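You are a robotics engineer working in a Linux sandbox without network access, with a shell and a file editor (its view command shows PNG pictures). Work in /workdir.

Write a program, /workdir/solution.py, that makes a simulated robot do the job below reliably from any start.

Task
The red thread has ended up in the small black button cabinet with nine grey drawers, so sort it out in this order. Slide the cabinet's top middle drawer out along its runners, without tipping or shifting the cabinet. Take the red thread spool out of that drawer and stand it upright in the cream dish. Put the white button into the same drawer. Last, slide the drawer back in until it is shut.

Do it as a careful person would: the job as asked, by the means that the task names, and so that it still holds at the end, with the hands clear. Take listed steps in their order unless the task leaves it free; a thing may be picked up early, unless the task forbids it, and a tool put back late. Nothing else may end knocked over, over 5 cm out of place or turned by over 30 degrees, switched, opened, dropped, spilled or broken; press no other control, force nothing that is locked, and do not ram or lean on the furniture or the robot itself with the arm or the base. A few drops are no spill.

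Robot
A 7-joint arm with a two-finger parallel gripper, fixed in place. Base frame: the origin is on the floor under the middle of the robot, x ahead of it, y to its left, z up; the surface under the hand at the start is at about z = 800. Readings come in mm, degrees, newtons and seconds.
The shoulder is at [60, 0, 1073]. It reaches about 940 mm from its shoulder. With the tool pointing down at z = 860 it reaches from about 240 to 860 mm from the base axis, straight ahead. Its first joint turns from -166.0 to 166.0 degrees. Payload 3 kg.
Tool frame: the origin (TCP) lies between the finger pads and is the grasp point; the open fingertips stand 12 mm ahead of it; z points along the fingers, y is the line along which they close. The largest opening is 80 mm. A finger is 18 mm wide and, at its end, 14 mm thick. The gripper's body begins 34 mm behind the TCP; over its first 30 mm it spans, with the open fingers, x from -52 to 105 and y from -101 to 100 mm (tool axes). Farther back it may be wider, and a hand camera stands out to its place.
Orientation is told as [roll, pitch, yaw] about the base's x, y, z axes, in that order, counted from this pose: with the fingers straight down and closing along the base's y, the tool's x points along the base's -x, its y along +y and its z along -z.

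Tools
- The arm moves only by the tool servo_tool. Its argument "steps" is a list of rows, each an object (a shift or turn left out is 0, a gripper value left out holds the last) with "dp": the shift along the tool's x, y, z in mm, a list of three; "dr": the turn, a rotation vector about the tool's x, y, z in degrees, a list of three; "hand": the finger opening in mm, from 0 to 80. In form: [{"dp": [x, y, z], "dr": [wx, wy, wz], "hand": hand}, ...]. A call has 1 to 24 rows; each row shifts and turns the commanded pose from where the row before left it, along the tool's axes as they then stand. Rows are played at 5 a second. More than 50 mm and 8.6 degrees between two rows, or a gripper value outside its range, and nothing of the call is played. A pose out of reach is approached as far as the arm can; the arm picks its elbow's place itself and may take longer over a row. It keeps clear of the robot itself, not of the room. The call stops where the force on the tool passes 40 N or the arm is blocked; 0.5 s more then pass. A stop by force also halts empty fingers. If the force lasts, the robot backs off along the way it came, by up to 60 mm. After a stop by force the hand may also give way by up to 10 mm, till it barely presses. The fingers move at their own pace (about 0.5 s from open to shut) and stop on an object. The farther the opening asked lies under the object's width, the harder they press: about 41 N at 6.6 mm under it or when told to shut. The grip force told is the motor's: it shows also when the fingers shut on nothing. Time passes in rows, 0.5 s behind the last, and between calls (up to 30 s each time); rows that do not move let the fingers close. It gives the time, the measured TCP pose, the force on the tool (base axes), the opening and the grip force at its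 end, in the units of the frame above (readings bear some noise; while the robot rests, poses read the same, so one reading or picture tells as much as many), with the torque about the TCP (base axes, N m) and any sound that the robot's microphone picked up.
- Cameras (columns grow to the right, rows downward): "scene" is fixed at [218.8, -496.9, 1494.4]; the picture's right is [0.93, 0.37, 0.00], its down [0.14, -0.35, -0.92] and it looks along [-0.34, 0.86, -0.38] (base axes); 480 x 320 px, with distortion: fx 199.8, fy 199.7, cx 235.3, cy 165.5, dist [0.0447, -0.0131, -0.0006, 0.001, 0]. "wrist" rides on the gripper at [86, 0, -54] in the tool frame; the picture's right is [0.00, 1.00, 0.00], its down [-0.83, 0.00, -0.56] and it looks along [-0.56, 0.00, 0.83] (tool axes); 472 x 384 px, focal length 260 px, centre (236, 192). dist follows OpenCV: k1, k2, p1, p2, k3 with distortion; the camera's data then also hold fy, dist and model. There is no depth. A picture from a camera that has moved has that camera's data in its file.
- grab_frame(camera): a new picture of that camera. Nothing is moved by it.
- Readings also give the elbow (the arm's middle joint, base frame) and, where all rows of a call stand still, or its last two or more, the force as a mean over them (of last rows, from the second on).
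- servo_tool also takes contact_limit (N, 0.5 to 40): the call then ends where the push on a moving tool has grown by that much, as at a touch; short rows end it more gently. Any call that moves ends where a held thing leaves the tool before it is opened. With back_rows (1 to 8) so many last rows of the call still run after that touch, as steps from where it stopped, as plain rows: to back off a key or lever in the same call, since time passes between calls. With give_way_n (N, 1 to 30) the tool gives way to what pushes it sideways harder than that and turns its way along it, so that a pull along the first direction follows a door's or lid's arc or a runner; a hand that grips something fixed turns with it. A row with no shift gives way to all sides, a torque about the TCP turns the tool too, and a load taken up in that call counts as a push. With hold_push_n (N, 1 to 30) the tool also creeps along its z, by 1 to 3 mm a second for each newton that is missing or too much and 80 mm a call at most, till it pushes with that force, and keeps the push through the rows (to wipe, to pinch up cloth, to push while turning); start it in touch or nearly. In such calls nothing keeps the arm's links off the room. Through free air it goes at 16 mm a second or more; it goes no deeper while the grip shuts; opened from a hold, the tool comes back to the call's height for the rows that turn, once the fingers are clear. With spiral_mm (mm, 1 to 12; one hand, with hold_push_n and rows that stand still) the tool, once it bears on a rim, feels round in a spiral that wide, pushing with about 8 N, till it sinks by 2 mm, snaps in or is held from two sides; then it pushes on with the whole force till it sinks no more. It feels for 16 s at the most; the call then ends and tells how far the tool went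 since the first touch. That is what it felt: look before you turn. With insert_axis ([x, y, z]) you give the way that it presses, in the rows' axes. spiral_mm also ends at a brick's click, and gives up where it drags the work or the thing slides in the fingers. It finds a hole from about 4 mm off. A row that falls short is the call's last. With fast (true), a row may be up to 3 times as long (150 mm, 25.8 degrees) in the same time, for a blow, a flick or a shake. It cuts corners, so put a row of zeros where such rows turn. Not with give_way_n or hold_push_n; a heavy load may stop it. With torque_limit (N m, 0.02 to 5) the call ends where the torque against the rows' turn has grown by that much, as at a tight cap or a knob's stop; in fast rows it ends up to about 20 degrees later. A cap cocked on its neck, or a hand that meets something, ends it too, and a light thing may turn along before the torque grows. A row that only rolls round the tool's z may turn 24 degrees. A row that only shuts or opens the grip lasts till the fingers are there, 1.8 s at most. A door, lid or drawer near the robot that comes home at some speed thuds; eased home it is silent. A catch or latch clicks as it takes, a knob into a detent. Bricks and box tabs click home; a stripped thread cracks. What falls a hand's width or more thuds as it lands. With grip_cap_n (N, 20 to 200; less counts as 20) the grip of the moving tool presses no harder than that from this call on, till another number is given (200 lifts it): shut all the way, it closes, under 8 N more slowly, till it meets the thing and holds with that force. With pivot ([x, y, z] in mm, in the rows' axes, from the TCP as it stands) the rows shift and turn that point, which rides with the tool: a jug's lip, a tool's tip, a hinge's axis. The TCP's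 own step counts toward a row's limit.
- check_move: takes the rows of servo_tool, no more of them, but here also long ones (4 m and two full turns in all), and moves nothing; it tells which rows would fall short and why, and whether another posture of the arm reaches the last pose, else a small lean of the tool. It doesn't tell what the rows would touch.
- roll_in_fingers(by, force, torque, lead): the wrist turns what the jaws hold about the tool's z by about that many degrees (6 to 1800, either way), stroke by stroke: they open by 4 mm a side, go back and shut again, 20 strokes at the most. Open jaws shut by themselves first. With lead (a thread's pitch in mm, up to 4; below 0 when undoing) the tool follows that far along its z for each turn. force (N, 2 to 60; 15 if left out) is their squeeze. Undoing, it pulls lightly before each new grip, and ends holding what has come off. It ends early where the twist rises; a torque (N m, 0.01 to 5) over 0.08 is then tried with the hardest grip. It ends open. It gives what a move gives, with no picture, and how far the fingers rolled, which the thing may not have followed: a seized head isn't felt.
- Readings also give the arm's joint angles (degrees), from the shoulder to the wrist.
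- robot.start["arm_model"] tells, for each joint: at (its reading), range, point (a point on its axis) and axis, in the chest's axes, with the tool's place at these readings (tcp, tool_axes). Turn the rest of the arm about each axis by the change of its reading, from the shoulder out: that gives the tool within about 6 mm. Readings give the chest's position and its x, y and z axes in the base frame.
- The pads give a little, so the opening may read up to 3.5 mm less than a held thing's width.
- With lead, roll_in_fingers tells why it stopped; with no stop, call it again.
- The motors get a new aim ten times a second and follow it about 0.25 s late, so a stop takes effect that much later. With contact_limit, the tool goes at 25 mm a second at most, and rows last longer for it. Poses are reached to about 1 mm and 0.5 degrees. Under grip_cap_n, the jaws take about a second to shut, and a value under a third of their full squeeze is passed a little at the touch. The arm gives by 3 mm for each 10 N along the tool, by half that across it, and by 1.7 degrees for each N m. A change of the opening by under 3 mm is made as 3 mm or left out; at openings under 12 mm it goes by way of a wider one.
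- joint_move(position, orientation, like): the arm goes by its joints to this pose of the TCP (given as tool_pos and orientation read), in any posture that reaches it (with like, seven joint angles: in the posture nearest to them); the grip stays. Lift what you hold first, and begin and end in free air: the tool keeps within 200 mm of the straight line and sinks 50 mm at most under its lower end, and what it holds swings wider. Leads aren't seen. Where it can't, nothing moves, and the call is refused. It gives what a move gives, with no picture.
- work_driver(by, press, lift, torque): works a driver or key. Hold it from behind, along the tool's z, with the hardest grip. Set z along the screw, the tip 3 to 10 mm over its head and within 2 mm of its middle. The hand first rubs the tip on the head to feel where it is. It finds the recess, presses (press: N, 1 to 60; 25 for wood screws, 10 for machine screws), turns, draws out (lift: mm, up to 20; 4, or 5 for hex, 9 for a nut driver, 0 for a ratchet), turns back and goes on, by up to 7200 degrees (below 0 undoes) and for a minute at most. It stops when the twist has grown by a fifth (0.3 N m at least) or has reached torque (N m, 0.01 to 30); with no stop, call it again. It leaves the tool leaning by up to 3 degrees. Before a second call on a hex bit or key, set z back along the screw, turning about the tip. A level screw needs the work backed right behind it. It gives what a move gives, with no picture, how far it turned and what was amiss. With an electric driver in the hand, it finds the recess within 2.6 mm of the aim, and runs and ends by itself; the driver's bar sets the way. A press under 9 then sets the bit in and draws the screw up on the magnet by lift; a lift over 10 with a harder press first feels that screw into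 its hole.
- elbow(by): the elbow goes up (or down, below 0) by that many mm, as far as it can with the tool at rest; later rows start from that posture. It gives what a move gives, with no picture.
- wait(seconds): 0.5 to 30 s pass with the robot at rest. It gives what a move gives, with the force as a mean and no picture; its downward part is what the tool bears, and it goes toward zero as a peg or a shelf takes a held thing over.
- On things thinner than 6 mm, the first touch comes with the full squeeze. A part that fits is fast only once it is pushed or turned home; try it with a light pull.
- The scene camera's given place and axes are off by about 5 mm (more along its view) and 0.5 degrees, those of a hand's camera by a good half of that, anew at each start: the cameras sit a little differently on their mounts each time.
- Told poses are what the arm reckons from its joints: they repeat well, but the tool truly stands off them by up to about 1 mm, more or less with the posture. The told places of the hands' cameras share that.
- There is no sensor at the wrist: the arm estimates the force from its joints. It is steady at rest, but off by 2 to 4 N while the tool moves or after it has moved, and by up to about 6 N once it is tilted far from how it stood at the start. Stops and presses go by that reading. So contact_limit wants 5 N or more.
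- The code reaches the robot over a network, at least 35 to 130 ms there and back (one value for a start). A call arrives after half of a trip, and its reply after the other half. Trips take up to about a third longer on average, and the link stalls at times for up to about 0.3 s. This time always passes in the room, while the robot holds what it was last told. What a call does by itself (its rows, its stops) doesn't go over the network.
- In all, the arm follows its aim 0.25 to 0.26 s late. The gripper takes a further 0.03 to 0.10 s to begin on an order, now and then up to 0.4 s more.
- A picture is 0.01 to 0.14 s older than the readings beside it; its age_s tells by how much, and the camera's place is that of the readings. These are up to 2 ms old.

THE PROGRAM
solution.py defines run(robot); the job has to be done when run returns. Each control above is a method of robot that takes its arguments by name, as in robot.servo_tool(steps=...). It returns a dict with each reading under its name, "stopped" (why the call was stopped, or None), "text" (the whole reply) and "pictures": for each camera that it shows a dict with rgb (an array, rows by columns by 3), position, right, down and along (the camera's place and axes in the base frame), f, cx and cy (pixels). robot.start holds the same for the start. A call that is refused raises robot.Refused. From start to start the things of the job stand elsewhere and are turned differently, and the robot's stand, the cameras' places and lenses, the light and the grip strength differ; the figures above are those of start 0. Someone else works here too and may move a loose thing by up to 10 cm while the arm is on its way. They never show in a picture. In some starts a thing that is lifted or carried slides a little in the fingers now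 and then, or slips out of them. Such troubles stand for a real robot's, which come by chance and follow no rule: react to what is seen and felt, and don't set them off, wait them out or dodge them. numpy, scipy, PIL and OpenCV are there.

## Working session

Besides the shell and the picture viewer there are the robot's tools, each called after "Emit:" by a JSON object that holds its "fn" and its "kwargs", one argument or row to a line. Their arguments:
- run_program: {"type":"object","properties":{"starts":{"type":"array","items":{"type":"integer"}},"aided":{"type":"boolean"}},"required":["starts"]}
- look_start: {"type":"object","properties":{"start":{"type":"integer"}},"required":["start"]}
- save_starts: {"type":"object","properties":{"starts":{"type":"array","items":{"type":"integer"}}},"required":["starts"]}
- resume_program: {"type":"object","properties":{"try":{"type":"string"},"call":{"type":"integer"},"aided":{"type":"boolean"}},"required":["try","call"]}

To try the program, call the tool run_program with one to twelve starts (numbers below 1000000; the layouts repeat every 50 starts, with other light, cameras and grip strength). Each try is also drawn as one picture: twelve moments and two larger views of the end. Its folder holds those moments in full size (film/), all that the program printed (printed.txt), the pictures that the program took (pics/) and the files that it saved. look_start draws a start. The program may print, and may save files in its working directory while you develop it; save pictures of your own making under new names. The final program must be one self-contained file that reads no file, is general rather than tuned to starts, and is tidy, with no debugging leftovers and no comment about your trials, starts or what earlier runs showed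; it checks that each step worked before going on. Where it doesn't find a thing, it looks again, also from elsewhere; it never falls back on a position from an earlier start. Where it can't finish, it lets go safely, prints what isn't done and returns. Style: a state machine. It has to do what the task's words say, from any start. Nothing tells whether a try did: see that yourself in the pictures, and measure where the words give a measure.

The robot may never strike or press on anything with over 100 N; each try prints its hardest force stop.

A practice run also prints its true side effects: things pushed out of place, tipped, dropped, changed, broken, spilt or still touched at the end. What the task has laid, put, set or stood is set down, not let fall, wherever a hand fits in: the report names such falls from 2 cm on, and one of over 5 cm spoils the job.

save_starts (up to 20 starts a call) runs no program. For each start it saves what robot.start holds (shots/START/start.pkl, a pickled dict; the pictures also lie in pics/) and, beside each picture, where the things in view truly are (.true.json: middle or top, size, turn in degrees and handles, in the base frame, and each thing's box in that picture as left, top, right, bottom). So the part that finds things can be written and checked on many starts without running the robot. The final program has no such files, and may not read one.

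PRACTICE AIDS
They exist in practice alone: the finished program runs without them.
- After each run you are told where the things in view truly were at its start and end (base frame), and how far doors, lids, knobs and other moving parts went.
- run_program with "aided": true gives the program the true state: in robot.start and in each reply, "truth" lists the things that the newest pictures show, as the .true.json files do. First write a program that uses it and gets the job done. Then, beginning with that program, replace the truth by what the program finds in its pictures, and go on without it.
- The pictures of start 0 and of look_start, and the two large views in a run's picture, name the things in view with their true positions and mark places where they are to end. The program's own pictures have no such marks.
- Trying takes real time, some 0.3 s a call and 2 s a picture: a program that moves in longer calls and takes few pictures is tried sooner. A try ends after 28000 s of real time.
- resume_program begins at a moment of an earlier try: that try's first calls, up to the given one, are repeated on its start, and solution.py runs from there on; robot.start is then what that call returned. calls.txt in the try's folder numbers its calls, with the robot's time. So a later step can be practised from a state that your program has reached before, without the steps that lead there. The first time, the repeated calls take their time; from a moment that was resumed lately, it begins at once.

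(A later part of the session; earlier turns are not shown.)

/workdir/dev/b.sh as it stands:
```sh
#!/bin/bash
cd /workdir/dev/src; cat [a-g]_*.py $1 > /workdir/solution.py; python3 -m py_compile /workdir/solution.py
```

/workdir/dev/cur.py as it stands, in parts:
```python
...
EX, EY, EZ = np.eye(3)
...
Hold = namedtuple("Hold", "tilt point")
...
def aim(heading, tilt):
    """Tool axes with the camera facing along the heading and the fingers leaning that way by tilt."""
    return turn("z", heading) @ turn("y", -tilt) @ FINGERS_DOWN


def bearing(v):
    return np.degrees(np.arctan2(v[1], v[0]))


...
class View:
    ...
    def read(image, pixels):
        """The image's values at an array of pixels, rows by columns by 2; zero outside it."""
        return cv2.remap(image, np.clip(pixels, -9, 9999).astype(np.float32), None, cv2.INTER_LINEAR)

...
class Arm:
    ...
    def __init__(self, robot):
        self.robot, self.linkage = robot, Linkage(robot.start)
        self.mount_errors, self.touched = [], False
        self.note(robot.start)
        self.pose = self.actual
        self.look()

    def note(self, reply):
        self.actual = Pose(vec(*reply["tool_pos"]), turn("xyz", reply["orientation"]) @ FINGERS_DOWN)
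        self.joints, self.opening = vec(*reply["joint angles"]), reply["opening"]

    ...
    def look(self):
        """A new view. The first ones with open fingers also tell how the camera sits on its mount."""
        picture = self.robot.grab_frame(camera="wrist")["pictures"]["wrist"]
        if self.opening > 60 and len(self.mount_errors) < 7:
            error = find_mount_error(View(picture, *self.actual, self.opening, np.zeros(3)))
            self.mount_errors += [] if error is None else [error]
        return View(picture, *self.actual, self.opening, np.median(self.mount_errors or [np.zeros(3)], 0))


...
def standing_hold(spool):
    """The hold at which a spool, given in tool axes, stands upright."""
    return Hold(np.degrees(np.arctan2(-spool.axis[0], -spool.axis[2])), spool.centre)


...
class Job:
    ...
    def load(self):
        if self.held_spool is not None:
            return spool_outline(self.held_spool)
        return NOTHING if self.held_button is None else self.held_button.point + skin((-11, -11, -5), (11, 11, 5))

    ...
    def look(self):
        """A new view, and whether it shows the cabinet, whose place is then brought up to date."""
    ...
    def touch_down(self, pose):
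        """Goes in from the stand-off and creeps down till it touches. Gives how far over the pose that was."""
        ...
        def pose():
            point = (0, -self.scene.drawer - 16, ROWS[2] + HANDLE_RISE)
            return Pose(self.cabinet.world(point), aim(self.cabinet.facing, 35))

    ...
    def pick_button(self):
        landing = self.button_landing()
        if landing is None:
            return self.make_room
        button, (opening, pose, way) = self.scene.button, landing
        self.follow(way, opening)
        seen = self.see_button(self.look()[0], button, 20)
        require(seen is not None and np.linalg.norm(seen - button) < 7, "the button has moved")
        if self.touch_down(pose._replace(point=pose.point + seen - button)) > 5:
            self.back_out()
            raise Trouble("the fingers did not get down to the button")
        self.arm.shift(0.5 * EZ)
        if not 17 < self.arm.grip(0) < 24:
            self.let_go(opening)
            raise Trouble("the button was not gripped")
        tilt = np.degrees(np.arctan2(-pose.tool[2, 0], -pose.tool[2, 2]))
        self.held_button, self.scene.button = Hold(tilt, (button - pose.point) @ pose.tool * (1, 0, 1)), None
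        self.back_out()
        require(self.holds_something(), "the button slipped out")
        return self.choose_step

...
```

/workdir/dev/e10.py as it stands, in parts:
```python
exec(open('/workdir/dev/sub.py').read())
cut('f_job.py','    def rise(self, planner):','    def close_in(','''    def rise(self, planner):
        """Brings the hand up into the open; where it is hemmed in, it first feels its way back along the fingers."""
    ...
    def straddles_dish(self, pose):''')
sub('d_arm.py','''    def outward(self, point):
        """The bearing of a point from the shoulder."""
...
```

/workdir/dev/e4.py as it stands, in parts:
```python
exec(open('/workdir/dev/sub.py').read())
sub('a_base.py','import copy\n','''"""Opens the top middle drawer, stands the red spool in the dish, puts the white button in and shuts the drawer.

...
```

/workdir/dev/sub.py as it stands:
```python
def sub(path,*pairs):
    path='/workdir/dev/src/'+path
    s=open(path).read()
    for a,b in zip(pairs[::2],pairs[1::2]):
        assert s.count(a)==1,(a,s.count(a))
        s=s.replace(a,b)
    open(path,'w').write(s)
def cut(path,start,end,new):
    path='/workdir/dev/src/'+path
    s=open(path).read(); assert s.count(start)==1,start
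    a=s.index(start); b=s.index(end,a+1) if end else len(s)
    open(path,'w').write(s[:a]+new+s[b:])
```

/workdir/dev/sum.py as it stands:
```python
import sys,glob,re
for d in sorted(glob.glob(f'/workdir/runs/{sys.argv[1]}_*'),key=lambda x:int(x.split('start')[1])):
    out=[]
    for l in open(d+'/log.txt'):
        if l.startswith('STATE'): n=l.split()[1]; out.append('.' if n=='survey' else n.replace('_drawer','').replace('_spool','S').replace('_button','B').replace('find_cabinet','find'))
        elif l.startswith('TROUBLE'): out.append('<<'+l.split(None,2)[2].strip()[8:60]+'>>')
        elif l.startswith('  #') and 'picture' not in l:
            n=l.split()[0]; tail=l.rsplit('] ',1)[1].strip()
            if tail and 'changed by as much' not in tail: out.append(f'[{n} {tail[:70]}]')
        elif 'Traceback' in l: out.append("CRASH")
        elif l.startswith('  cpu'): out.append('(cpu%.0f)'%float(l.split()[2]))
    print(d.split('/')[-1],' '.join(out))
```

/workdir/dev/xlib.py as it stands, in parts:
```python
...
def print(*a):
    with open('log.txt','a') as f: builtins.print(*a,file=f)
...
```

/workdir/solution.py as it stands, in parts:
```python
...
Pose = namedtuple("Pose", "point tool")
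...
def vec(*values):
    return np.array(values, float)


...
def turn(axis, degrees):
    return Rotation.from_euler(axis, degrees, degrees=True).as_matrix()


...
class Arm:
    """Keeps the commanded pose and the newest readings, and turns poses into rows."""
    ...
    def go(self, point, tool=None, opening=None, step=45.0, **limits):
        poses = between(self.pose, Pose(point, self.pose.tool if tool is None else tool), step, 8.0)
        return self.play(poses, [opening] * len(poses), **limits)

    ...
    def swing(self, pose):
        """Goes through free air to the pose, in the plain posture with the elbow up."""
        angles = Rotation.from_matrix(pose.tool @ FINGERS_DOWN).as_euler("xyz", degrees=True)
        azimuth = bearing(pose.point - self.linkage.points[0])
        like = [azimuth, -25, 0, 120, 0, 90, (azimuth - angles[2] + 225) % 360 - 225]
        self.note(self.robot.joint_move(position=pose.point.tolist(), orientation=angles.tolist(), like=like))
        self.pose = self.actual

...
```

```bash
cd /workdir; python3 - <<'E'
exec(open('/workdir/dev/sub.py').read())
sub('d_arm.py',
'''        self.note(robot.start)
        self.pose = self.actual
        self.look()
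''','''        self.note(robot.start)
        self.pose = self.actual
        self.look()
''',
'''        """A new view. The first ones with open fingers also tell how the camera sits on its mount."""
''','''        """A new view. The first ones with open fingers also tell how the camera sits on its mount."""
        self.pose = self.actual  # rows are relative, so the reckoned pose drifts unless it is set right at rest
''')
sub('a_base.py',
'''def bearing(v):''','''def tilt_of(down):
    """The tilt at which a direction, given in tool axes, points down."""
    return np.degrees(np.arctan2(down[0], down[2]))


def bearing(v):''')
sub('f_job.py',
'''Hold(np.degrees(np.arctan2(-spool.axis[0], -spool.axis[2])), spool.centre)''','''Hold(tilt_of(-spool.axis), spool.centre)''',
'''        if self.touch_down(pose._replace(point=pose.point + seen - button)) > 5:
''','''        tilt = tilt_of(-EZ @ pose.tool)
        trust = 0.5 if tilt > 10 else 1.0  # a leaning hand sees the button at a grazing angle
        if self.touch_down(pose._replace(point=pose.point + trust * (seen - button))) > 5:
''',
'''        tilt = np.degrees(np.arctan2(-pose.tool[2, 0], -pose.tool[2, 2]))
''','')
E
dev/b.sh; cp solution.py dev/cur.py; dev/b.sh hooks.py; python3 - <<'E'
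import sys; sys.path.insert(0,'/workdir/dev'); import cur as S, numpy as np
T=S.aim(80,31); print(S.tilt_of(-S.EZ@T), np.degrees(np.arctan2(-T[2,0],-T[2,2])))
E
```

```text
31.0 31.0
```

Emit:
{"fn": "run_program", "kwargs": {
  "starts": [172,222,272,322,261,271,270,227]
}}

```text
start 172: the program ran to its end; ended at 173 s after 123 calls; force stops 0; side effects: none; picture: runs/035_start172/film.png
truly, at the start (base frame, mm): top centre drawer of the button cabinet middle [330.0, 718.0, 987.0], slid to 0.0 (shut 0.0, open 115.0); button dish top [377.0, 470.0, 806.0], turned -10.0 degrees; button middle [318.0, 615.0, 802.0], turned 5.0 degrees; top left drawer of the button cabinet middle [231.0, 718.0, 987.0], slid to 0.0 (shut 0.0, open 115.0); top right drawer of the button cabinet middle [429.0, 718.0, 987.0], slid to 0.0 (shut 0.0, open 115.0)
truly, at the end (base frame, mm): top centre drawer of the button cabinet middle [330.0, 720.0, 987.0], slid to 0.0 (shut 0.0, open 115.0); thread spool middle [377.0, 470.0, 828.0], turned -124.0 degrees; button dish top [377.0, 470.0, 806.0], turned -10.0 degrees; top right drawer of the button cabinet middle [429.0, 719.0, 987.0], slid to 0.0 (shut 0.0, open 115.0); top left drawer of the button cabinet middle [231.0, 720.0, 987.0], slid to 0.0 (shut 0.0, open 115.0); button middle [330.0, 750.0, 968.0], turned -90.0 degrees; button dish middle [377.0, 470.0, 813.0], turned -10.0 degrees; middle centre drawer of the button cabinet middle [330.0, 720.0, 908.0], slid to 0.0 (shut 0.0, open 115.0); button cabinet middle [330.0, 726.0, 920.0], turned -90.0 degrees; middle right drawer of the button cabinet middle [429.0, 719.0, 908.0], slid to 0.0 (shut 0.0, open 115.0); middle left drawer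 of the button cabinet middle [231.0, 720.0, 908.0], slid to 0.0 (shut 0.0, open 115.0); bottom centre drawer of the button cabinet middle [330.0, 720.0, 830.0], slid to 0.0 (shut 0.0, open 115.0); button middle [550.0, 420.0, 802.0], turned -90.0 degrees; bottom right drawer of the button cabinet middle [429.0, 719.0, 830.0], slid to 0.0 (shut 0.0, open 115.0); bottom left drawer of the button cabinet middle [231.0, 720.0, 830.0], slid to 0.0 (shut 0.0, open 115.0)
truly, parts that move: top centre drawer of the button cabinet slides from 0 (shut) to 115 (open) mm: 0 at the start, 0 to 110.7 on the way, 0 at the end; top left drawer of the button cabinet slides from 0 (shut) to 115 (open) mm: 0 at the start, 0 to 0 on the way, 0 at the end; top right drawer of the button cabinet slides from 0 (shut) to 115 (open) mm: 0 at the start, 0 to 0 on the way, 0 at the end; middle centre drawer of the button cabinet slides from 0 (shut) to 115 (open) mm: 0 at the start, 0 to 0 on the way, 0 at the end; middle right drawer of the button cabinet slides from 0 (shut) to 115 (open) mm: 0 at the start, 0 to 0 on the way, 0 at the end; middle left drawer of the button cabinet slides from 0 (shut) to 115 (open) mm: 0 at the start, 0 to 0 on the way, 0 at the end; bottom centre drawer of the button cabinet slides from 0 (shut) to 115 (open) mm: 0 at the start, 0 to 0 on the way, 0 at the end; bottom right drawer of the button cabinet slides from 0 (shut) to 115 (open) mm: 0 at the start, 0 to 0 on the way, 0 at the end
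Done: the spool stands in the dish, the white button is in the drawer, and the drawer is shut.

start 222: the program ran to its end; ended at 150 s after 105 calls; force stops 0; side effects: none; picture: runs/035_start222/film.png
truly, at the start (base frame, mm): top centre drawer of the button cabinet middle [330.0, 718.0, 987.0], slid to 0.0 (shut 0.0, open 115.0); button dish top [377.0, 470.0, 806.0], turned -10.0 degrees; button middle [318.0, 615.0, 802.0], turned 5.0 degrees
truly, at the end (base frame, mm): top centre drawer of the button cabinet middle [331.0, 720.0, 987.0], slid to 0.0 (shut 0.0, open 115.0); thread spool middle [378.0, 461.0, 828.0], turned -102.0 degrees; button dish top [377.0, 470.0, 806.0], turned -10.0 degrees; top right drawer of the button cabinet middle [429.0, 720.0, 987.0], slid to 0.0 (shut 0.0, open 115.0); top left drawer of the button cabinet middle [232.0, 720.0, 987.0], slid to 0.0 (shut 0.0, open 115.0); button middle [331.0, 751.0, 968.0], turned -90.0 degrees; button dish middle [377.0, 470.0, 813.0], turned -10.0 degrees; middle centre drawer of the button cabinet middle [331.0, 720.0, 908.0], slid to 0.0 (shut 0.0, open 115.0); button cabinet middle [331.0, 727.0, 920.0], turned -90.0 degrees; middle right drawer of the button cabinet middle [429.0, 720.0, 908.0], slid to 0.0 (shut 0.0, open 115.0); middle left drawer of the button cabinet middle [232.0, 720.0, 908.0], slid to 0.0 (shut 0.0, open 115.0); bottom centre drawer of the button cabinet middle [331.0, 720.0, 830.0], slid to 0.0 (shut 0.0, open 115.0); button middle [550.0, 420.0, 802.0], turned -90.0 degrees; bottom right drawer of the button cabinet middle [429.0, 720.0, 830.0], slid to 0.0 (shut 0.0, open 115.0); bottom left drawer of the button cabinet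 middle [232.0, 720.0, 830.0], slid to 0.0 (shut 0.0, open 115.0)
truly, parts that move: top centre drawer of the button cabinet slides from 0 (shut) to 115 (open) mm: 0 at the start, 0 to 108.5 on the way, 0 at the end; top right drawer of the button cabinet slides from 0 (shut) to 115 (open) mm: 0 at the start, 0 to 0 on the way, 0 at the end; top left drawer of the button cabinet slides from 0 (shut) to 115 (open) mm: 0 at the start, 0 to 0 on the way, 0 at the end; middle centre drawer of the button cabinet slides from 0 (shut) to 115 (open) mm: 0 at the start, 0 to 0 on the way, 0 at the end; middle right drawer of the button cabinet slides from 0 (shut) to 115 (open) mm: 0 at the start, 0 to 0 on the way, 0 at the end; middle left drawer of the button cabinet slides from 0 (shut) to 115 (open) mm: 0 at the start, 0 to 0 on the way, 0 at the end; bottom centre drawer of the button cabinet slides from 0 (shut) to 115 (open) mm: 0 at the start, 0 to 0 on the way, 0 at the end; bottom right drawer of the button cabinet slides from 0 (shut) to 115 (open) mm: 0 at the start, 0 to 0 on the way, 0 at the end
Done: the spool stands in the dish, the white button is in the drawer, and the drawer is shut.

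start 272: the program ran to its end; ended at 144 s after 106 calls; force stops 0; side effects: none; picture: runs/035_start272/film.png
truly, at the start (base frame, mm): top centre drawer of the button cabinet middle [330.0, 718.0, 987.0], slid to 0.0 (shut 0.0, open 115.0); button dish top [377.0, 470.0, 806.0], turned -10.0 degrees; button middle [318.0, 615.0, 802.0], turned 5.0 degrees
truly, at the end (base frame, mm): top centre drawer of the button cabinet middle [330.0, 719.0, 987.0], slid to 0.0 (shut 0.0, open 115.0); thread spool middle [376.0, 459.0, 828.0], turned -99.0 degrees; button dish top [377.0, 470.0, 806.0], turned -10.0 degrees; top right drawer of the button cabinet middle [429.0, 717.0, 987.0], slid to 0.0 (shut 0.0, open 115.0); top left drawer of the button cabinet middle [232.0, 720.0, 987.0], slid to 0.0 (shut 0.0, open 115.0); button middle [331.0, 750.0, 968.0], turned -91.0 degrees; button dish middle [377.0, 470.0, 813.0], turned -10.0 degrees; middle centre drawer of the button cabinet middle [330.0, 719.0, 908.0], slid to 0.0 (shut 0.0, open 115.0); button cabinet middle [330.0, 725.0, 920.0], turned -91.0 degrees; middle right drawer of the button cabinet middle [429.0, 717.0, 908.0], slid to 0.0 (shut 0.0, open 115.0); middle left drawer of the button cabinet middle [232.0, 720.0, 908.0], slid to 0.0 (shut 0.0, open 115.0); bottom centre drawer of the button cabinet middle [330.0, 719.0, 830.0], slid to 0.0 (shut 0.0, open 115.0); button middle [550.0, 420.0, 802.0], turned -90.0 degrees; bottom right drawer of the button cabinet middle [429.0, 717.0, 830.0], slid to 0.0 (shut 0.0, open 115.0); bottom left drawer of the button cabinet middle [232.0, 720.0, 830.0], slid to 0.0 (shut 0.0, open 115.0)
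truly, parts that move: top centre drawer of the button cabinet slides from 0 (shut) to 115 (open) mm: 0 at the start, 0 to 108.3 on the way, 0 at the end; top left drawer of the button cabinet slides from 0 (shut) to 115 (open) mm: 0 at the start, 0 to 0 on the way, 0 at the end; top right drawer of the button cabinet slides from 0 (shut) to 115 (open) mm: 0 at the start, 0 to 0 on the way, 0 at the end; middle centre drawer of the button cabinet slides from 0 (shut) to 115 (open) mm: 0 at the start, 0 to 0 on the way, 0 at the end; middle left drawer of the button cabinet slides from 0 (shut) to 115 (open) mm: 0 at the start, 0 to 0 on the way, 0 at the end; middle right drawer of the button cabinet slides from 0 (shut) to 115 (open) mm: 0 at the start, 0 to 0 on the way, 0 at the end; bottom centre drawer of the button cabinet slides from 0 (shut) to 115 (open) mm: 0 at the start, 0 to 0 on the way, 0 at the end; bottom left drawer of the button cabinet slides from 0 (shut) to 115 (open) mm: 0 at the start, 0 to 0 on the way, 0 at the end
Done: the spool stands in the dish, the white button is in the drawer, and the drawer is shut.

start 322: the program ran to its end; ended at 164 s after 119 calls; force stops 0; side effects: none; picture: runs/035_start322/film.png
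truly, at the start (base frame, mm): top centre drawer of the button cabinet middle [330.0, 718.0, 987.0], slid to 0.0 (shut 0.0, open 115.0); button dish top [377.0, 470.0, 806.0], turned -10.0 degrees; button middle [318.0, 615.0, 802.0], turned 5.0 degrees
truly, at the end (base frame, mm): top centre drawer of the button cabinet middle [329.0, 720.0, 987.0], slid to 0.0 (shut 0.0, open 115.0); thread spool middle [376.0, 460.0, 828.0], turned -102.0 degrees; button dish top [377.0, 470.0, 806.0], turned -10.0 degrees; top right drawer of the button cabinet middle [428.0, 720.0, 987.0], slid to 0.0 (shut 0.0, open 115.0); top left drawer of the button cabinet middle [230.0, 721.0, 987.0], slid to 0.0 (shut 0.0, open 115.0); button dish middle [377.0, 470.0, 813.0], turned -10.0 degrees; middle centre drawer of the button cabinet middle [329.0, 720.0, 908.0], slid to 0.0 (shut 0.0, open 115.0); button cabinet middle [329.0, 727.0, 920.0], turned -90.0 degrees; middle right drawer of the button cabinet middle [428.0, 720.0, 908.0], slid to 0.0 (shut 0.0, open 115.0); middle left drawer of the button cabinet middle [230.0, 721.0, 908.0], slid to 0.0 (shut 0.0, open 115.0); bottom centre drawer of the button cabinet middle [329.0, 720.0, 830.0], slid to 0.0 (shut 0.0, open 115.0); button middle [550.0, 420.0, 802.0], turned -90.0 degrees; bottom right drawer of the button cabinet middle [428.0, 720.0, 830.0], slid to 0.0 (shut 0.0, open 115.0); bottom left drawer of the button cabinet middle [230.0, 721.0, 830.0], slid to 0.0 (shut 0.0, open 115.0)
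truly, parts that move: top centre drawer of the button cabinet slides from 0 (shut) to 115 (open) mm: 0 at the start, 0 to 109.9 on the way, 0 at the end; top left drawer of the button cabinet slides from 0 (shut) to 115 (open) mm: 0 at the start, 0 to 0 on the way, 0 at the end; top right drawer of the button cabinet slides from 0 (shut) to 115 (open) mm: 0 at the start, 0 to 0 on the way, 0 at the end; middle centre drawer of the button cabinet slides from 0 (shut) to 115 (open) mm: 0 at the start, 0 to 0 on the way, 0 at the end; middle left drawer of the button cabinet slides from 0 (shut) to 115 (open) mm: 0 at the start, 0 to 0 on the way, 0 at the end; middle right drawer of the button cabinet slides from 0 (shut) to 115 (open) mm: 0 at the start, 0 to 0 on the way, 0 at the end; bottom centre drawer of the button cabinet slides from 0 (shut) to 115 (open) mm: 0 at the start, 0 to 0 on the way, 0 at the end; bottom left drawer of the button cabinet slides from 0 (shut) to 115 (open) mm: 0 at the start, 0 to 0 on the way, 0 at the end
Done: the spool stands in the dish, the white button is in the drawer, and the drawer is shut.

start 261: the program ran to its end; ended at 187 s after 137 calls; force stops 0; side effects: none; picture: runs/035_start261/film.png
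truly, at the start (base frame, mm): top centre drawer of the button cabinet middle [280.0, 668.0, 987.0], slid to 0.0 (shut 0.0, open 115.0); thread spool middle [280.0, 645.0, 988.0], turned -90.0 degrees; button dish top [200.0, 472.0, 806.0], turned -106.0 degrees; top centre drawer of the button cabinet top [280.0, 652.0, 965.0], turned -90.0 degrees
truly, at the end (base frame, mm): top centre drawer of the button cabinet middle [280.0, 670.0, 987.0], slid to 0.0 (shut 0.0, open 115.0); thread spool middle [199.0, 472.0, 828.0], turned -115.0 degrees; button dish top [200.0, 472.0, 806.0], turned -106.0 degrees; top right drawer of the button cabinet middle [378.0, 670.0, 987.0], slid to 0.0 (shut 0.0, open 115.0); top left drawer of the button cabinet middle [181.0, 671.0, 987.0], slid to 0.0 (shut 0.0, open 115.0); middle centre drawer of the button cabinet middle [280.0, 670.0, 908.0], slid to 0.0 (shut 0.0, open 115.0); button dish middle [200.0, 472.0, 813.0], turned -106.0 degrees; button cabinet middle [280.0, 677.0, 920.0], turned -90.0 degrees; middle right drawer of the button cabinet middle [378.0, 670.0, 908.0], slid to 0.0 (shut 0.0, open 115.0); middle left drawer of the button cabinet middle [181.0, 671.0, 908.0], slid to 0.0 (shut 0.0, open 115.0); bottom centre drawer of the button cabinet middle [280.0, 670.0, 830.0], slid to 0.0 (shut 0.0, open 115.0); button middle [500.0, 370.0, 802.0], turned -90.0 degrees; bottom right drawer of the button cabinet middle [378.0, 670.0, 830.0], slid to 0.0 (shut 0.0, open 115.0); bottom left drawer of the button cabinet middle [181.0, 671.0, 830.0], slid to 0.0 (shut 0.0, open 115.0)
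truly, parts that move: top centre drawer of the button cabinet slides from 0 (shut) to 115 (open) mm: 0 at the start, 0 to 110.7 on the way, 0 at the end; top left drawer of the button cabinet slides from 0 (shut) to 115 (open) mm: 0 at the start, 0 to 0 on the way, 0 at the end; top right drawer of the button cabinet slides from 0 (shut) to 115 (open) mm: 0 at the start, 0 to 0 on the way, 0 at the end; middle centre drawer of the button cabinet slides from 0 (shut) to 115 (open) mm: 0 at the start, 0 to 0 on the way, 0 at the end; middle left drawer of the button cabinet slides from 0 (shut) to 115 (open) mm: 0 at the start, 0 to 0 on the way, 0 at the end; middle right drawer of the button cabinet slides from 0 (shut) to 115 (open) mm: 0 at the start, 0 to 0 on the way, 0 at the end; bottom centre drawer of the button cabinet slides from 0 (shut) to 115 (open) mm: 0 at the start, 0 to 0 on the way, 0 at the end; bottom left drawer of the button cabinet slides from 0 (shut) to 115 (open) mm: 0 at the start, 0 to 0 on the way, 0 at the end
Done: the spool stands in the dish, the white button is in the drawer, and the drawer is shut.

start 271: the program ran to its end; ended at 169 s after 122 calls; force stops 0; side effects: none; picture: runs/035_start271/film.png
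truly, at the start (base frame, mm): top centre drawer of the button cabinet middle [330.0, 718.0, 987.0], slid to 0.0 (shut 0.0, open 115.0); button dish top [401.0, 442.0, 806.0], turned -66.0 degrees; button middle [276.0, 603.0, 802.0], turned 99.0 degrees
truly, at the end (base frame, mm): top centre drawer of the button cabinet middle [329.0, 721.0, 987.0], slid to 0.0 (shut 0.0, open 115.0); thread spool middle [400.0, 442.0, 828.0], turned -106.0 degrees; button dish top [401.0, 442.0, 806.0], turned -66.0 degrees; top right drawer of the button cabinet middle [428.0, 721.0, 987.0], slid to 0.0 (shut 0.0, open 115.0); top left drawer of the button cabinet middle [231.0, 722.0, 987.0], slid to 0.0 (shut 0.0, open 115.0); button middle [330.0, 753.0, 968.0], turned -91.0 degrees; button dish middle [401.0, 442.0, 813.0], turned -66.0 degrees; middle centre drawer of the button cabinet middle [329.0, 721.0, 908.0], slid to 0.0 (shut 0.0, open 115.0); button cabinet middle [329.0, 728.0, 920.0], turned -90.0 degrees; middle right drawer of the button cabinet middle [428.0, 721.0, 908.0], slid to 0.0 (shut 0.0, open 115.0); middle left drawer of the button cabinet middle [231.0, 722.0, 908.0], slid to 0.0 (shut 0.0, open 115.0); bottom centre drawer of the button cabinet middle [329.0, 721.0, 830.0], slid to 0.0 (shut 0.0, open 115.0); button middle [550.0, 420.0, 802.0], turned -90.0 degrees; bottom right drawer of the button cabinet middle [428.0, 721.0, 830.0], slid to 0.0 (shut 0.0, open 115.0); bottom left drawer of the button cabinet middle [231.0, 722.0, 830.0], slid to 0.0 (shut 0.0, open 115.0)
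truly, parts that move: top centre drawer of the button cabinet slides from 0 (shut) to 115 (open) mm: 0 at the start, 0 to 110.6 on the way, 0 at the end; top left drawer of the button cabinet slides from 0 (shut) to 115 (open) mm: 0 at the start, 0 to 0 on the way, 0 at the end; top right drawer of the button cabinet slides from 0 (shut) to 115 (open) mm: 0 at the start, 0 to 0 on the way, 0 at the end; middle centre drawer of the button cabinet slides from 0 (shut) to 115 (open) mm: 0 at the start, 0 to 0 on the way, 0 at the end; middle left drawer of the button cabinet slides from 0 (shut) to 115 (open) mm: 0 at the start, 0 to 0 on the way, 0 at the end; middle right drawer of the button cabinet slides from 0 (shut) to 115 (open) mm: 0 at the start, 0 to 0 on the way, 0 at the end; bottom centre drawer of the button cabinet slides from 0 (shut) to 115 (open) mm: 0 at the start, 0 to 0 on the way, 0 at the end; bottom left drawer of the button cabinet slides from 0 (shut) to 115 (open) mm: 0 at the start, 0 to 0 on the way, 0 at the end
Done: the spool stands in the dish, the white button is in the drawer, and the drawer is shut.

start 270: the program ran to its end; ended at 183 s after 140 calls; force stops 0; side effects: none; picture: runs/035_start270/film.png
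truly, at the start (base frame, mm): top centre drawer of the button cabinet middle [330.0, 768.0, 987.0], slid to 0.0 (shut 0.0, open 115.0); button dish top [392.0, 548.0, 806.0], turned -162.0 degrees; button middle [342.0, 641.0, 802.0], turned 143.0 degrees
truly, at the end (base frame, mm): top centre drawer of the button cabinet middle [330.0, 770.0, 987.0], slid to 0.0 (shut 0.0, open 115.0); thread spool middle [392.0, 549.0, 828.0], turned -126.0 degrees; button dish top [392.0, 548.0, 806.0], turned -162.0 degrees; top right drawer of the button cabinet middle [428.0, 769.0, 987.0], slid to 0.0 (shut 0.0, open 115.0); top left drawer of the button cabinet middle [231.0, 771.0, 987.0], slid to 0.0 (shut 0.0, open 115.0); button middle [330.0, 801.0, 968.0], turned -91.0 degrees; button dish middle [392.0, 548.0, 813.0], turned -162.0 degrees; middle centre drawer of the button cabinet middle [330.0, 770.0, 908.0], slid to 0.0 (shut 0.0, open 115.0); button cabinet middle [330.0, 777.0, 920.0], turned -90.0 degrees; middle right drawer of the button cabinet middle [428.0, 769.0, 908.0], slid to 0.0 (shut 0.0, open 115.0); middle left drawer of the button cabinet middle [231.0, 771.0, 908.0], slid to 0.0 (shut 0.0, open 115.0); bottom centre drawer of the button cabinet middle [330.0, 770.0, 830.0], slid to 0.0 (shut 0.0, open 115.0); button middle [550.0, 470.0, 802.0], turned -90.0 degrees; bottom right drawer of the button cabinet middle [428.0, 769.0, 830.0], slid to 0.0 (shut 0.0, open 115.0); bottom left drawer of the button cabinet middle [231.0, 771.0, 830.0], slid to 0.0 (shut 0.0, open 115.0)
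truly, parts that move: top centre drawer of the button cabinet slides from 0 (shut) to 115 (open) mm: 0 at the start, 0 to 108.1 on the way, 0 at the end; top right drawer of the button cabinet slides from 0 (shut) to 115 (open) mm: 0 at the start, 0 to 0 on the way, 0 at the end; top left drawer of the button cabinet slides from 0 (shut) to 115 (open) mm: 0 at the start, 0 to 0 on the way, 0 at the end; middle centre drawer of the button cabinet slides from 0 (shut) to 115 (open) mm: 0 at the start, 0 to 0 on the way, 0 at the end; middle right drawer of the button cabinet slides from 0 (shut) to 115 (open) mm: 0 at the start, 0 to 0 on the way, 0 at the end; middle left drawer of the button cabinet slides from 0 (shut) to 115 (open) mm: 0 at the start, 0 to 0 on the way, 0 at the end; bottom centre drawer of the button cabinet slides from 0 (shut) to 115 (open) mm: 0 at the start, 0 to 0 on the way, 0 at the end; bottom right drawer of the button cabinet slides from 0 (shut) to 115 (open) mm: 0 at the start, 0 to 0 on the way, 0 at the end
Done: the spool stands in the dish, the white button is in the drawer, and the drawer is shut.

start 227: the program ran to its end; ended at 0 s after 5 calls; force stops 0; side effects: none; picture: runs/035_start227/film.png
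truly, at the start (base frame, mm): top centre drawer of the button cabinet middle [230.0, 768.0, 987.0], slid to 0.0 (shut 0.0, open 115.0); button dish top [227.0, 467.0, 806.0], turned -7.0 degrees; button middle [187.0, 667.0, 802.0], turned 109.0 degrees
truly, at the end (base frame, mm): top centre drawer of the button cabinet middle [230.0, 768.0, 987.0], slid to 0.0 (shut 0.0, open 115.0); button dish top [227.0, 467.0, 806.0], turned -7.0 degrees; button middle [187.0, 667.0, 802.0], turned 109.0 degrees
truly, parts that move: top centre drawer of the button cabinet slides from 0 (shut) to 115 (open) mm: 0 at the start, 0 to 0 on the way, 0 at the end
Stopping, as it found no way there; nothing moved.
Not done: the whole job.
```

```bash
cd /workdir; python3 dev/sum.py 035; cat runs/035_start227/log.txt; cat runs/035_start227/calls.txt; python3 - <<'E'
import pickle
f=open('runs/035_start227/rec.pkl','rb'); r=pickle.load(f); print({k:v for k,v in r.items() if k not in('picture',)})
E
```

```text
035_start172 find . pickB parkB . pull spread . takeS standS parkS pickS standS . pickB putB . shut .
035_start222 find . pickB parkB . pull spread . takeS standS . pickB putB . shut [#100 heard: thud] .
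035_start227 find <<'it found no way there; nothing moved')>> find <<'it found no way there; nothing moved')>> find <<'it found no way there; nothing moved')>> find <<'it found no way there; nothing moved')>> give_up
035_start261 find . pickB parkB . [#26 out of reach, approached as far as the arm can: row 5 (row 5: joint 1,] [#27 out of reach, approached as far as the arm can: row 1 (row 1: joint 1,] [#28 out of reach, approached as far as the arm can: row 1 (row 1: joint 1,] [#29 out of reach, approached as far as the arm can: row 1 (row 1: joint 1,] [#30 out of reach, approached as far as the arm can: row 1 (row 1: joint 1,] [#31 out of reach, approached as far as the arm can: row 1 (row 1: joint 1,] <<'the hand found no way up')>> . [#32 out of reach, approached as far as the arm can: row 1 (row 1: joint 1,] [#33 out of reach, approached as far as the arm can: row 1 (row 1: joint 1,] [#34 out of reach, approached as far as the arm can: row 1 (row 1: joint 1,] [#35 out of reach, approached as far as the arm can: row 15 (row 15: joint ] pull spread . takeS standS parkS pickS standS . pickB putB . shut .
035_start270 find . pickB parkB . pull spread . centreS takeS standS parkS pickS standS . pickB putB . shut .
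035_start271 find . pickB <<'the button was not gripped')>> . pickB parkB . pull spread . takeS standS . pickB putB . shut .
035_start272 find . pickB parkB . pull spread . takeS standS . pickB putB . shut .
035_start322 find . pickB parkB . pull spread . centreS takeS standS . pickB putB . shut [#114 heard: thud] .
  #1 picture 
STATE find_cabinet
TROUBLE find_cabinet Refused('it found no way there; nothing moved')
STATE find_cabinet
TROUBLE find_cabinet Refused('it found no way there; nothing moved')
STATE find_cabinet
TROUBLE find_cabinet Refused('it found no way there; nothing moved')
STATE find_cabinet
TROUBLE find_cabinet Refused('it found no way there; nothing moved')
STATE give_up
1 0.0 s grab_frame
{'t': 0.0, 'tool_pos': [-169.4, 374.1, 1222.0], 'orientation': [0.0, 0.0, 0.0], 'contact_force': [0.0, 0.0, 0.0], 'torque': [0.0, 0.0, 0.0], 'opening': 80.0, 'joint angles': [59.1, -35.8, 46.3, 117.9, 25.0, 88.8, 98.9], 'elbow': [-61.9, -88.0, 1362.9], 'call': 0, 'name': 'start', 'kw': {}, 'stopped': None, 'truth': None, 'text': 't: 0.0\ntool_pos: [-169.4, 374.1, 1222.0]\norientation: [0.0, 0.0, 0.0]\ncontact_force: [0.0, 0.0, 0.0]\ntorque: [0.0, 0.0, 0.0]\nopening: 80.0\ngrasp_force: 0.1\njoint angles: [59.1, -35.8, 46.3, 117.9, 25.0, 88.8, 98.9]\nelbow: [-61.9, -88.0, 1362.9]\nchest position: [-0.1, 0.1, 1073.1]\nchest axes: [[1.0, -0.0002, 0.0], [0.0002, 1.0, 0.0], [0.0, 0.0, 1.0]]', 'state': 'start', 'arm_model': {'at': [59.13, -35.77, 46.27, 117.85, 24.96, 88.78, 98.85], 'range': [[-164.0, 164.0], [-99.0, 99.0], [-164.0, 164.0], [6.0, 174.0], [-164.0, 164.0], [-33.0, 179.0], [-209.0, 119.0]], 'point': [[60.0, 0.0, 0.0], [60.0, 0.0, 0.0], [-34.8, -158.6, 256.4], [-62.2, -88.2, 289.7], [-156.0, 287.3, 356.1], [-156.0, 287.3, 356.1], [-169.4, 374.2, 249.1]], 'axis':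 [[0.0, 0.0, 1.0], [-0.8584, 0.513, 0.0], [-0.2999, -0.5017, 0.8114], [-0.8942, -0.1486, -0.4224], [-0.1538, 0.9879, -0.0218], [-0.9881, -0.1539, -0.0005], [0.0005, -0.0005, -1.0]], 'slides': [False, False, False, False, False, False, False], 'tcp': [-169.4, 374.2, 149.1], 'tool_axes': [[-1.0, 0.0, -0.0005], [0.0, 1.0, -0.0005], [0.0005, -0.0005, -1.0]]}, 'chest position': [-0.1, 0.1, 1073.1], 'chest axes': [[1.0, -0.0002, 0.0], [0.0002, 1.0, 0.0], [0.0, 0.0, 1.0]]}
```

View /workdir/runs/035_start227/film.png

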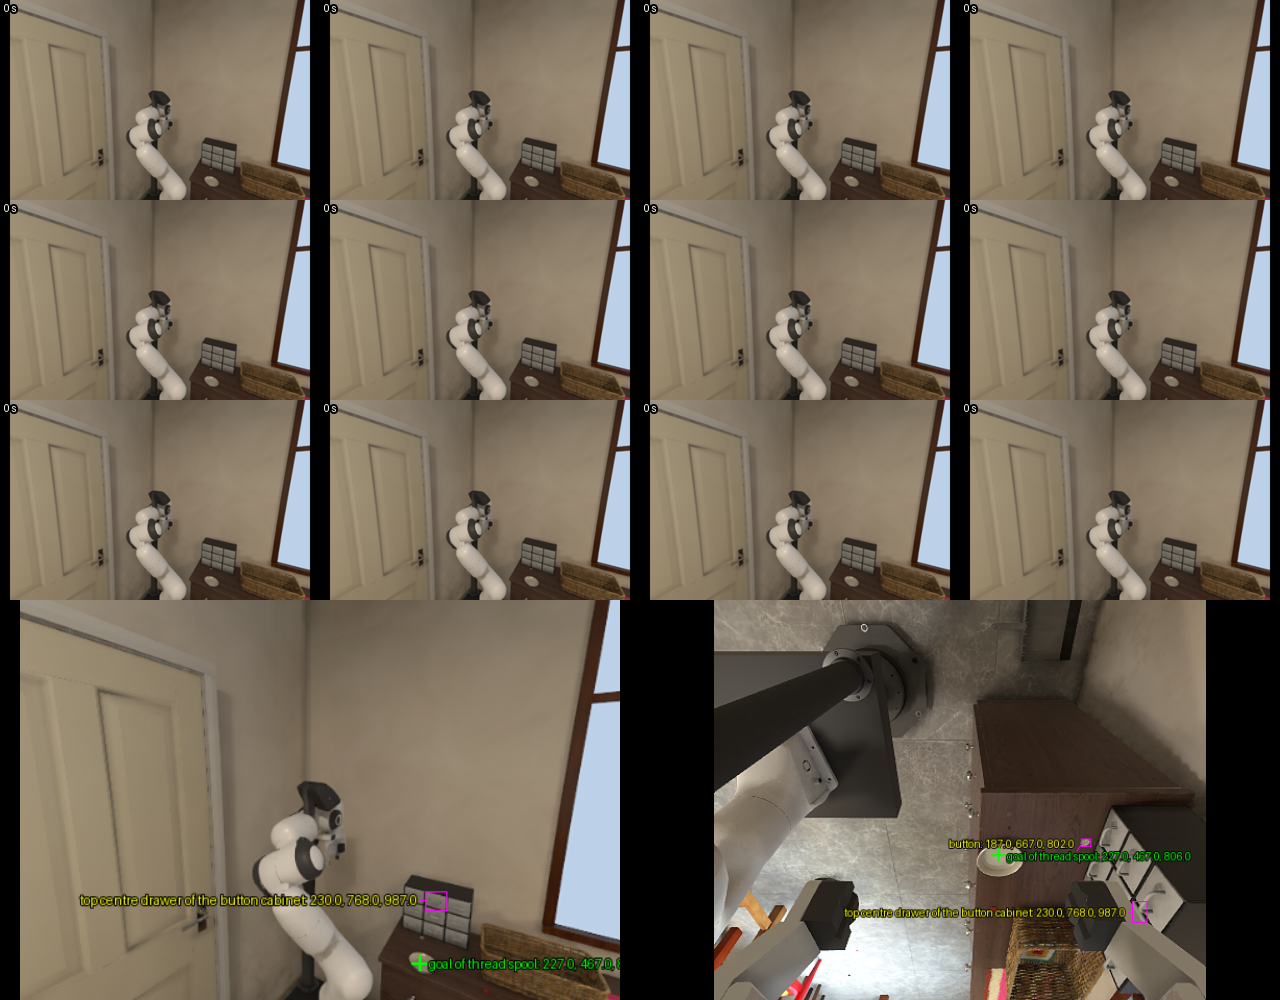

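```bash
cd /workdir; cat > dev/t44.py <<'E'
import pickle,glob,numpy as np
rows={}
for d in glob.glob('runs/*'):
    try: r=pickle.load(open(d+'/rec.pkl','rb'))
    except Exception: continue
    if r['t']==0: rows[int(d.split('start')[1].split('_')[0])]=(r['tool_pos'],r['joint angles'],r['orientation'])
for d in glob.glob('shots/*/start.pkl'):
    r=pickle.load(open(d,'rb')); rows[int(d.split('/')[1])]=(r['tool_pos'],r['joint angles'],r['orientation'])
for k in sorted(rows,key=lambda k:(k%50,k)):
    p,q,o=rows[k]
    if k%50 in(27,22,11,20) or abs(q[2])>25 or p[0]<0: print(k,np.round(p),np.round(q),o)
print(len(rows))
E
python3 dev/t44.py; sed -n 1,60p runs/035_start261/log.txt | cut -c1-230
```

```text
4 [-150.  461. 1222.] [ 87. -11.  25. 107.   5.  83. 111.] [0.0, 0.0, 0.1]
9 [-128.  468. 1222.] [ 71. -13.  36. 108.   8.  83. 106.] [0.0, -0.1, 0.0]
10 [-181.  520. 1222.] [116.   2.  -1.  94.   0.  84. 115.] [0.0, 0.0, 0.0]
11 [ -16.  458. 1271.] [ 43. -25.  44. 106.  17.  92.  84.] [0.1, -0.1, 0.1]
161 [-123.  546. 1281.] [120.   5. -12.  81.   1.  94. 108.] [0.0, 0.0, 0.0]
211 [ -55.  390. 1249.] [ 78. -29.  21. 119.  10.  88.  97.] [0.0, 0.0, 0.0]
261 [ 311.  362. 1310.] [ 52. -19.   3. 103.   1.  95.  54.] [0.0, 0.0, 0.0]
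16 [ -56.  383. 1269.] [ 82. -29.  18. 117.   9.  91.  98.] [0.0, 0.0, 0.0]
168 [  33.  484. 1352.] [ 48. -10.  39.  85.   7. 103.  87.] [0.0, 0.2, 0.4]
19 [-123.  472. 1222.] [ 65. -14.  41. 107.   9.  83. 104.] [-0.1, 0.0, -0.1]
20 [ 270.  310. 1314.] [ 47. -30.   6. 112.   3.  98.  53.] [0.0, 0.0, 0.0]
170 [ 311.  298. 1328.] [ 42. -26.   5. 107.   2.  99.  47.] [0.1, 0.1, -0.1]
270 [ 284.  456. 1340.] [ 63.  -5.   1.  84.   0. 101.  64.] [0.0, 0.0, 0.0]
271 [  20.  391. 1280.] [ 58. -33.  27. 115.  14.  94.  82.] [0.0, 0.0, -0.2]
22 [ 246.  365. 1332.] [ 57. -22.   4. 103.   2.  99.  61.] [0.0, 0.0, 0.0]
172 [ 254.  491. 1310.] [68. -3.  0. 86.  0. 96. 68.] [0.0, 0.0, 0.0]
222 [  45.  377. 1254.] [ 64. -34.  20. 122.  11.  90.  80.] [0.0, 0.0, 0.0]
272 [ 212.  333. 1252.] [ 62. -34.   2. 124.   1.  89.  64.] [0.0, 0.0, 0.0]
322 [ 311.  272. 1342.] [ 39. -29.   5. 107.   3. 102.  44.] [0.0, 0.0, 0.0]
27 [ -87.  553. 1295.] [112.   5.  -7.  79.   1.  96. 104.] [0.0, 0.0, 0.0]
227 [-169.  374. 1222.] [ 59. -36.  46. 118.  25.  89.  99.] [0.0, 0.0, 0.0]
28 [-113.  472. 1222.] [ 66. -14.  38. 108.   9.  83. 103.] [0.0, 0.0, 0.0]
29 [  18.  397. 1284.] [ 43. -36.  36. 114.  20.  97.  75.] [0.1, 0.0, 0.0]
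32 [ -79.  478. 1222.] [ 46. -20.  51. 108.  15.  84.  94.] [0.0, 0.0, -0.1]
35 [  50.  471. 1243.] [ 46. -21.  38. 110.  12.  87.  80.] [-0.1, 0.1, -0.1]
36 [  34.  474. 1320.] [ 51. -15.  35.  95.   9.  98.  86.] [0.0, 0.0, 0.0]
41 [  49.  514. 1244.] [ 54. -10.  34. 102.   6.  86.  87.] [0.0, 0.0, 0.0]
141 [-155.  460. 1222.] [ 90. -11.  23. 107.   4.  82. 112.] [0.0, 0.0, 0.1]
44 [ -55.  487. 1222.] [ 59. -15.  39. 108.   9.  83.  96.] [0.0, 0.0, 0.0]
83
  #1 picture 
STATE find_cabinet
  #2 joint 2.6 [280.6, 326.3, 1290.4] [0, 0, 74] F [1.4, 1.2, 0.0] op 80.2 q [56, -27, 0, 114, 0, 94, -18] 
  #3 picture 
STATE survey
  #4 servo 5.8 [279.4, 411.4, 1150.5] [0, 8, 90] F [1.7, -0.3, -1.1] op 80.2 q [58, -12, 5, 119, -3, 80, -27] 
  #5 picture 
  SEEN cab [279.7, 595.6, 800.5, -0.0] d 0.0 dish [199.8, 472.6, 807.0] [-79.8, -123.1, 6.5] button [158.6, 563.1, 802.5] [-121.1, -32.6, 2.0] spool None baskets [[[185.0, -182.0, -22.0], [372.0, 110.0, 135.0]]]
STATE pick_button
  #6 servo 9.8 [141.7, 536.2, 866.5] [0, -31, 80] F [2.3, 0.4, -0.9] op 60.0 q [89, 19, -9, 146, -8, -16, 9] 
  #7 picture 
  #8 servo 10.8 [143.1, 552.1, 843.8] [0, -31, 80] F [0.8, 0.3, -1.1] op 60.0 q [87, 24, -7, 142, -8, -17, 10] 
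  #9 servo 12.3 [145.3, 564.3, 822.2] [0, -31, 80] F [0.9, 1.2, -0.7] op 60.0 q [86, 29, -7, 139, -8, -19, 10] 
  #10 servo 13.3 [145.4, 564.2, 818.8] [0, -31, 80] F [0.5, 0.8, -1.4] op 60.0 q [87, 30, -7, 138, -8, -19, 10] 
  #11 servo 15.6 [145.6, 564.1, 815.5] [0, -31, 80] F [-0.2, 1.1, -1.2] op 60.0 q [87, 30, -7, 138, -8, -19, 10] stopped in row 9: the force on the tool changed by as much as was asked; the commanded pos
  #12 servo 16.9 [145.8, 564.0, 815.5] [0, -31, 80] F [-0.3, 1.0, -1.7] op 60.0 q [87, 30, -7, 138, -8, -19, 10] stopped in row 4: the force on the tool changed by as much as was asked; the commanded pos
  #13 servo 17.7 [145.7, 564.1, 815.5] [0, -31, 80] F [-0.6, 0.9, -1.6] op 60.0 q [87, 30, -7, 138, -8, -19, 10] 
  #14 servo 18.9 [145.9, 564.6, 815.5] [0, -31, 80] F [-0.8, 0.0, -1.7] op 20.1 q [86, 30, -7, 138, -8, -19, 10] 
  #15 servo 19.7 [145.8, 564.6, 821.7] [0, -31, 80] F [0.6, 0.5, -3.2] op 20.1 q [86, 29, -6, 138, -8, -19, 10] 
  #16 servo 20.8 [140.6, 536.7, 867.8] [0, -31, 80] F [2.7, 0.7, -3.0] op 20.1 q [88, 18, -8, 146, -7, -15, 9] 
STATE park_button
  #17 servo 23.6 [140.6, 476.7, 868.4] [0, -31, 80] F [1.8, 0.9, -0.8] op 20.1 q [88, 13, -9, 157, -7, -21, 7] 
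  #18 servo 25.6 [122.8, 361.2, 865.7] [0, -31, 30] F [1.9, 0.1, -1.7] op 20.1 q [136, 16, -26, 152, 108, -24, -30] 
  #19 servo 26.8 [137.8, 369.8, 843.6] [0, -31, 30] F [3.0, -0.4, -1.5] op 20.1 q [135, 21, -27, 153, 95, -21, -16] 
  #20 servo 28.7 [148.8, 376.8, 822.2] [0, -31, 30] F [2.0, 2.6, 0.5] op 20.1 q [125, 24, -20, 156, 77, -23, 0] 
  #21 servo 29.6 [148.9, 376.7, 818.2] [0, -31, 30] F [1.8, 1.9, 0.5] op 20.1 q [124, 24, -20, 156, 75, -23, 2] 
  #22 servo 31.8 [149.0, 376.6, 815.2] [0, -31, 30] F [2.1, 1.9, 0.3] op 20.1 q [124, 25, -19, 156, 73, -23, 4] stopped in row 8: the force on the tool changed by as much as was asked; the commanded pos
  #23 servo 33.0 [149.0, 376.5, 815.2] [0, -31, 30] F [2.3, 1.7, -0.4] op 20.1 q [124, 25, -19, 156, 73, -23, 4] stopped in row 3: the force on the tool changed by as much as was asked; the commanded pos
  #24 servo 34.0 [149.0, 376.5, 815.3] [0, -31, 30] F [2.3, 1.7, -0.3] op 34.2 q [124, 25, -19, 156, 73, -23, 4] 
  #25 servo 35.1 [122.3, 360.8, 866.8] [0, -31, 30] F [1.6, -1.2, -1.1] op 34.2 q [127, 15, -18, 152, 105, -27, -28] 
STATE survey
  #26 servo 37.6 [122.2, 361.9, 941.2] [0, -31, 30] F [2.4, 0.3, -1.0] op 34.2 q [164, 7, -59, 145, 131, -33, -62]  out of reach, approached as far as the arm can: row 5 (row 5: joint 1, 6 at its 
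  #27 servo 38.5 [122.7, 362.3, 942.0] [0, -31, 30] F [2.7, 0.1, -1.3] op 34.2 q [164, 6, -59, 145, 131, -33, -62]  out of reach, approached as far as the arm can: row 1 (row 1: joint 1, 6 at its 
  #28 servo 39.3 [122.6, 362.3, 941.9] [0, -31, 30] F [2.8, 0.2, -1.2] op 34.2 q [164, 6, -59, 145, 131, -33, -62]  out of reach, approached as far as the arm can: row 1 (row 1: joint 1, 6 at its 
  #29 servo 40.1 [122.7, 362.9, 942.8] [1, -31, 29] F [1.8, 0.3, -1.0] op 34.2 q [164, 6, -59, 145, 130, -33, -62]  out of reach, approached as far as the arm can: row 1 (row 1: joint 1, 6 at its 
  #30 servo 41.0 [122.7, 362.9, 942.8] [1, -31, 29] F [1.8, 0.2, -1.1] op 34.2 q [164, 6, -59, 145, 130, -33, -62]  out of reach, approached as far as the arm can: row 1 (row 1: joint 1, 6 at its 
  #31 servo 41.8 [123.6, 364.1, 944.6] [2, -30, 29] F [1.7, 0.2, -1.1] op 34.2 q [164, 4, -59, 145, 130, -33, -62]  out of reach, approached as far as the arm can: row 1 (row 1: joint 1, 6 at its 
TROUBLE survey Trouble('the hand found no way up')
STATE survey
  #32 servo 43.3 [123.7, 364.0, 944.5] [2, -30, 29] F [1.7, 0.1, -1.1] op 34.2 q [164, 4, -59, 145, 130, -33, -62]  out of reach, approached as far as the arm can: row 1 (row 1: joint 1, 6 at its 
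  #33 servo 44.2 [123.6, 365.5, 945.6] [3, -29, 29] F [2.1, 1.1, -1.3] op 34.2 q [163, 4, -60, 145, 130, -33, -62]  out of reach, approached as far as the arm can: row 1 (row 1: joint 1, 6 at its 
  #34 servo 45.0 [123.6, 365.5, 945.6] [3, -29, 29] F [2.2, 1.2, -1.3] op 34.2 q [163, 4, -60, 145, 130, -33, -62]  out of reach, approached as far as the arm can: row 1 (row 1: joint 1, 6 at its 
  #35 servo 49.1 [122.8, 310.0, 1131.6] [92, 44, 43] F [-1.1, 0.9, -3.1] op 34.2 q [135, -99, -72, 150, 164, -30, -105]  out of reach, approached as far as the arm can: row 15 (row 15: joint 2, 5 at it
  #36 servo 50.0 [122.1, 309.6, 1170.3] [92, 44, 43] F [0.6, 0.6, -2.5] op 34.2 q [137, -97, -64, 149, 165, -30, -98] 
  #37 joint 55.0 [279.9, 410.5, 1150.6] [0, 8, 90] F [-0.1, 0.5, -0.9] op 34.2 q [54, -13, 8, 120, -2, 80, -28] 
  #38 servo 55.7 [279.2, 410.9, 1150.8] [0, 8, 90] F [0.0, 0.8, -0.8] op 34.2 q [54, -13, 9, 119, -2, 80, -27] 
  #39 servo 57.3 [279.1, 411.1, 1150.5] [0, 8, 90] F [0.6, 1.1, -0.7] op 80.2 q [54, -12, 9, 119, -2, 81, -27] 
  #40 picture 
  SEEN cab [279.9, 595.3, 800.6, -0.0] d 0.0 dish [200.0, 472.4, 807.1] [-79.9, -122.9, 6.5] button [148.5, 376.8, 802.6] [-131.3, -218.5, 2.0] spool None baskets [[[185.0, -185.0, -22.0], [372.0, 105.0, 135.0]]]
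STATE pull_drawer
  #41 servo 59.4 [280.9, 544.2, 1052.6] [0, -35, 90] F [1.1, -0.4, -1.1] op 68.0 q [62, -2, 7, 134, 40, 19, -56] 
  #42 picture 
  #43 servo 60.3 [279.2, 563.1, 1027.0] [0, -35, 90] F [2.2, 0.4, 0.3] op 68.0 q [62, 4, 8, 132, 43, 15, -58] 
  #44 servo 62.0 [279.2, 579.3, 1003.6] [0, -35, 90] F [1.1, -0.5, -1.5] op 68.0 q [62, 8, 10, 129, 45, 13, -60] 
  #45 servo 63.5 [279.2, 579.1, 1003.7] [0, -35, 90] F [1.6, -0.2, -1.9] op 54.7 q [62, 8, 10, 129, 46, 13, -60] 
  #46 servo 64.2 [279.2, 579.1, 1003.6] [0, -35, 90] F [0.2, -0.7, 4.7] op 54.7 q [62, 8, 10, 129, 46, 13, -61] 
  #47 servo 65.8 [278.9, 537.1, 1003.7] [0, -36, 90] F [1.3, 3.2, 4.3] op 54.7 q [60, 3, 11, 136, 54, 13, -69] 
  #48 servo 67.0 [278.8, 536.6, 1003.8] [0, -36, 90] F [0.9, 0.4, -1.8] op 68.0 q [60, 3, 11, 136, 54, 13, -69] 
  #49 servo 68.2 [279.3, 500.3, 1048.3] [0, -35, 90] F [0.4, -0.1, -2.3] op 68.0 q [58, -8, 10, 141, 46, 19, -62] 
  #50 picture 
```

```bash
cd /workdir; cp solution.py dev/keep_hooks.py; dev/b.sh; cat >> solution.py <<'E'

def run(robot):
    arm=Arm(robot)
    def show(tag): print(tag,np.round(arm.actual.point),np.round(arm.joints))
    def jm(tag,**kw):
        try:
            arm.note(robot.joint_move(**kw)); arm.pose=arm.actual; show('OK '+tag); return True
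        except robot.Refused as e: print('refused',tag,e); return False
    p=arm.actual.point
    jm('same place',position=p.tolist(),orientation=[0,0,0])
    jm('20 up',position=(p+20*EZ).tolist(),orientation=[0,0,0])
    goal=Pose(turn('z',60)@vec(430,0,1290),aim(85,0))
    for share in (0,.15,.3,.5,.75,1):
        if share: print(arm.go(p+share*(goal.point-p))); show('rows %s'%share)
        try: arm.swing(goal); show('swing ok'); break
        except robot.Refused as e: print('swing refused',e)
E
```

```text
(no output)
```

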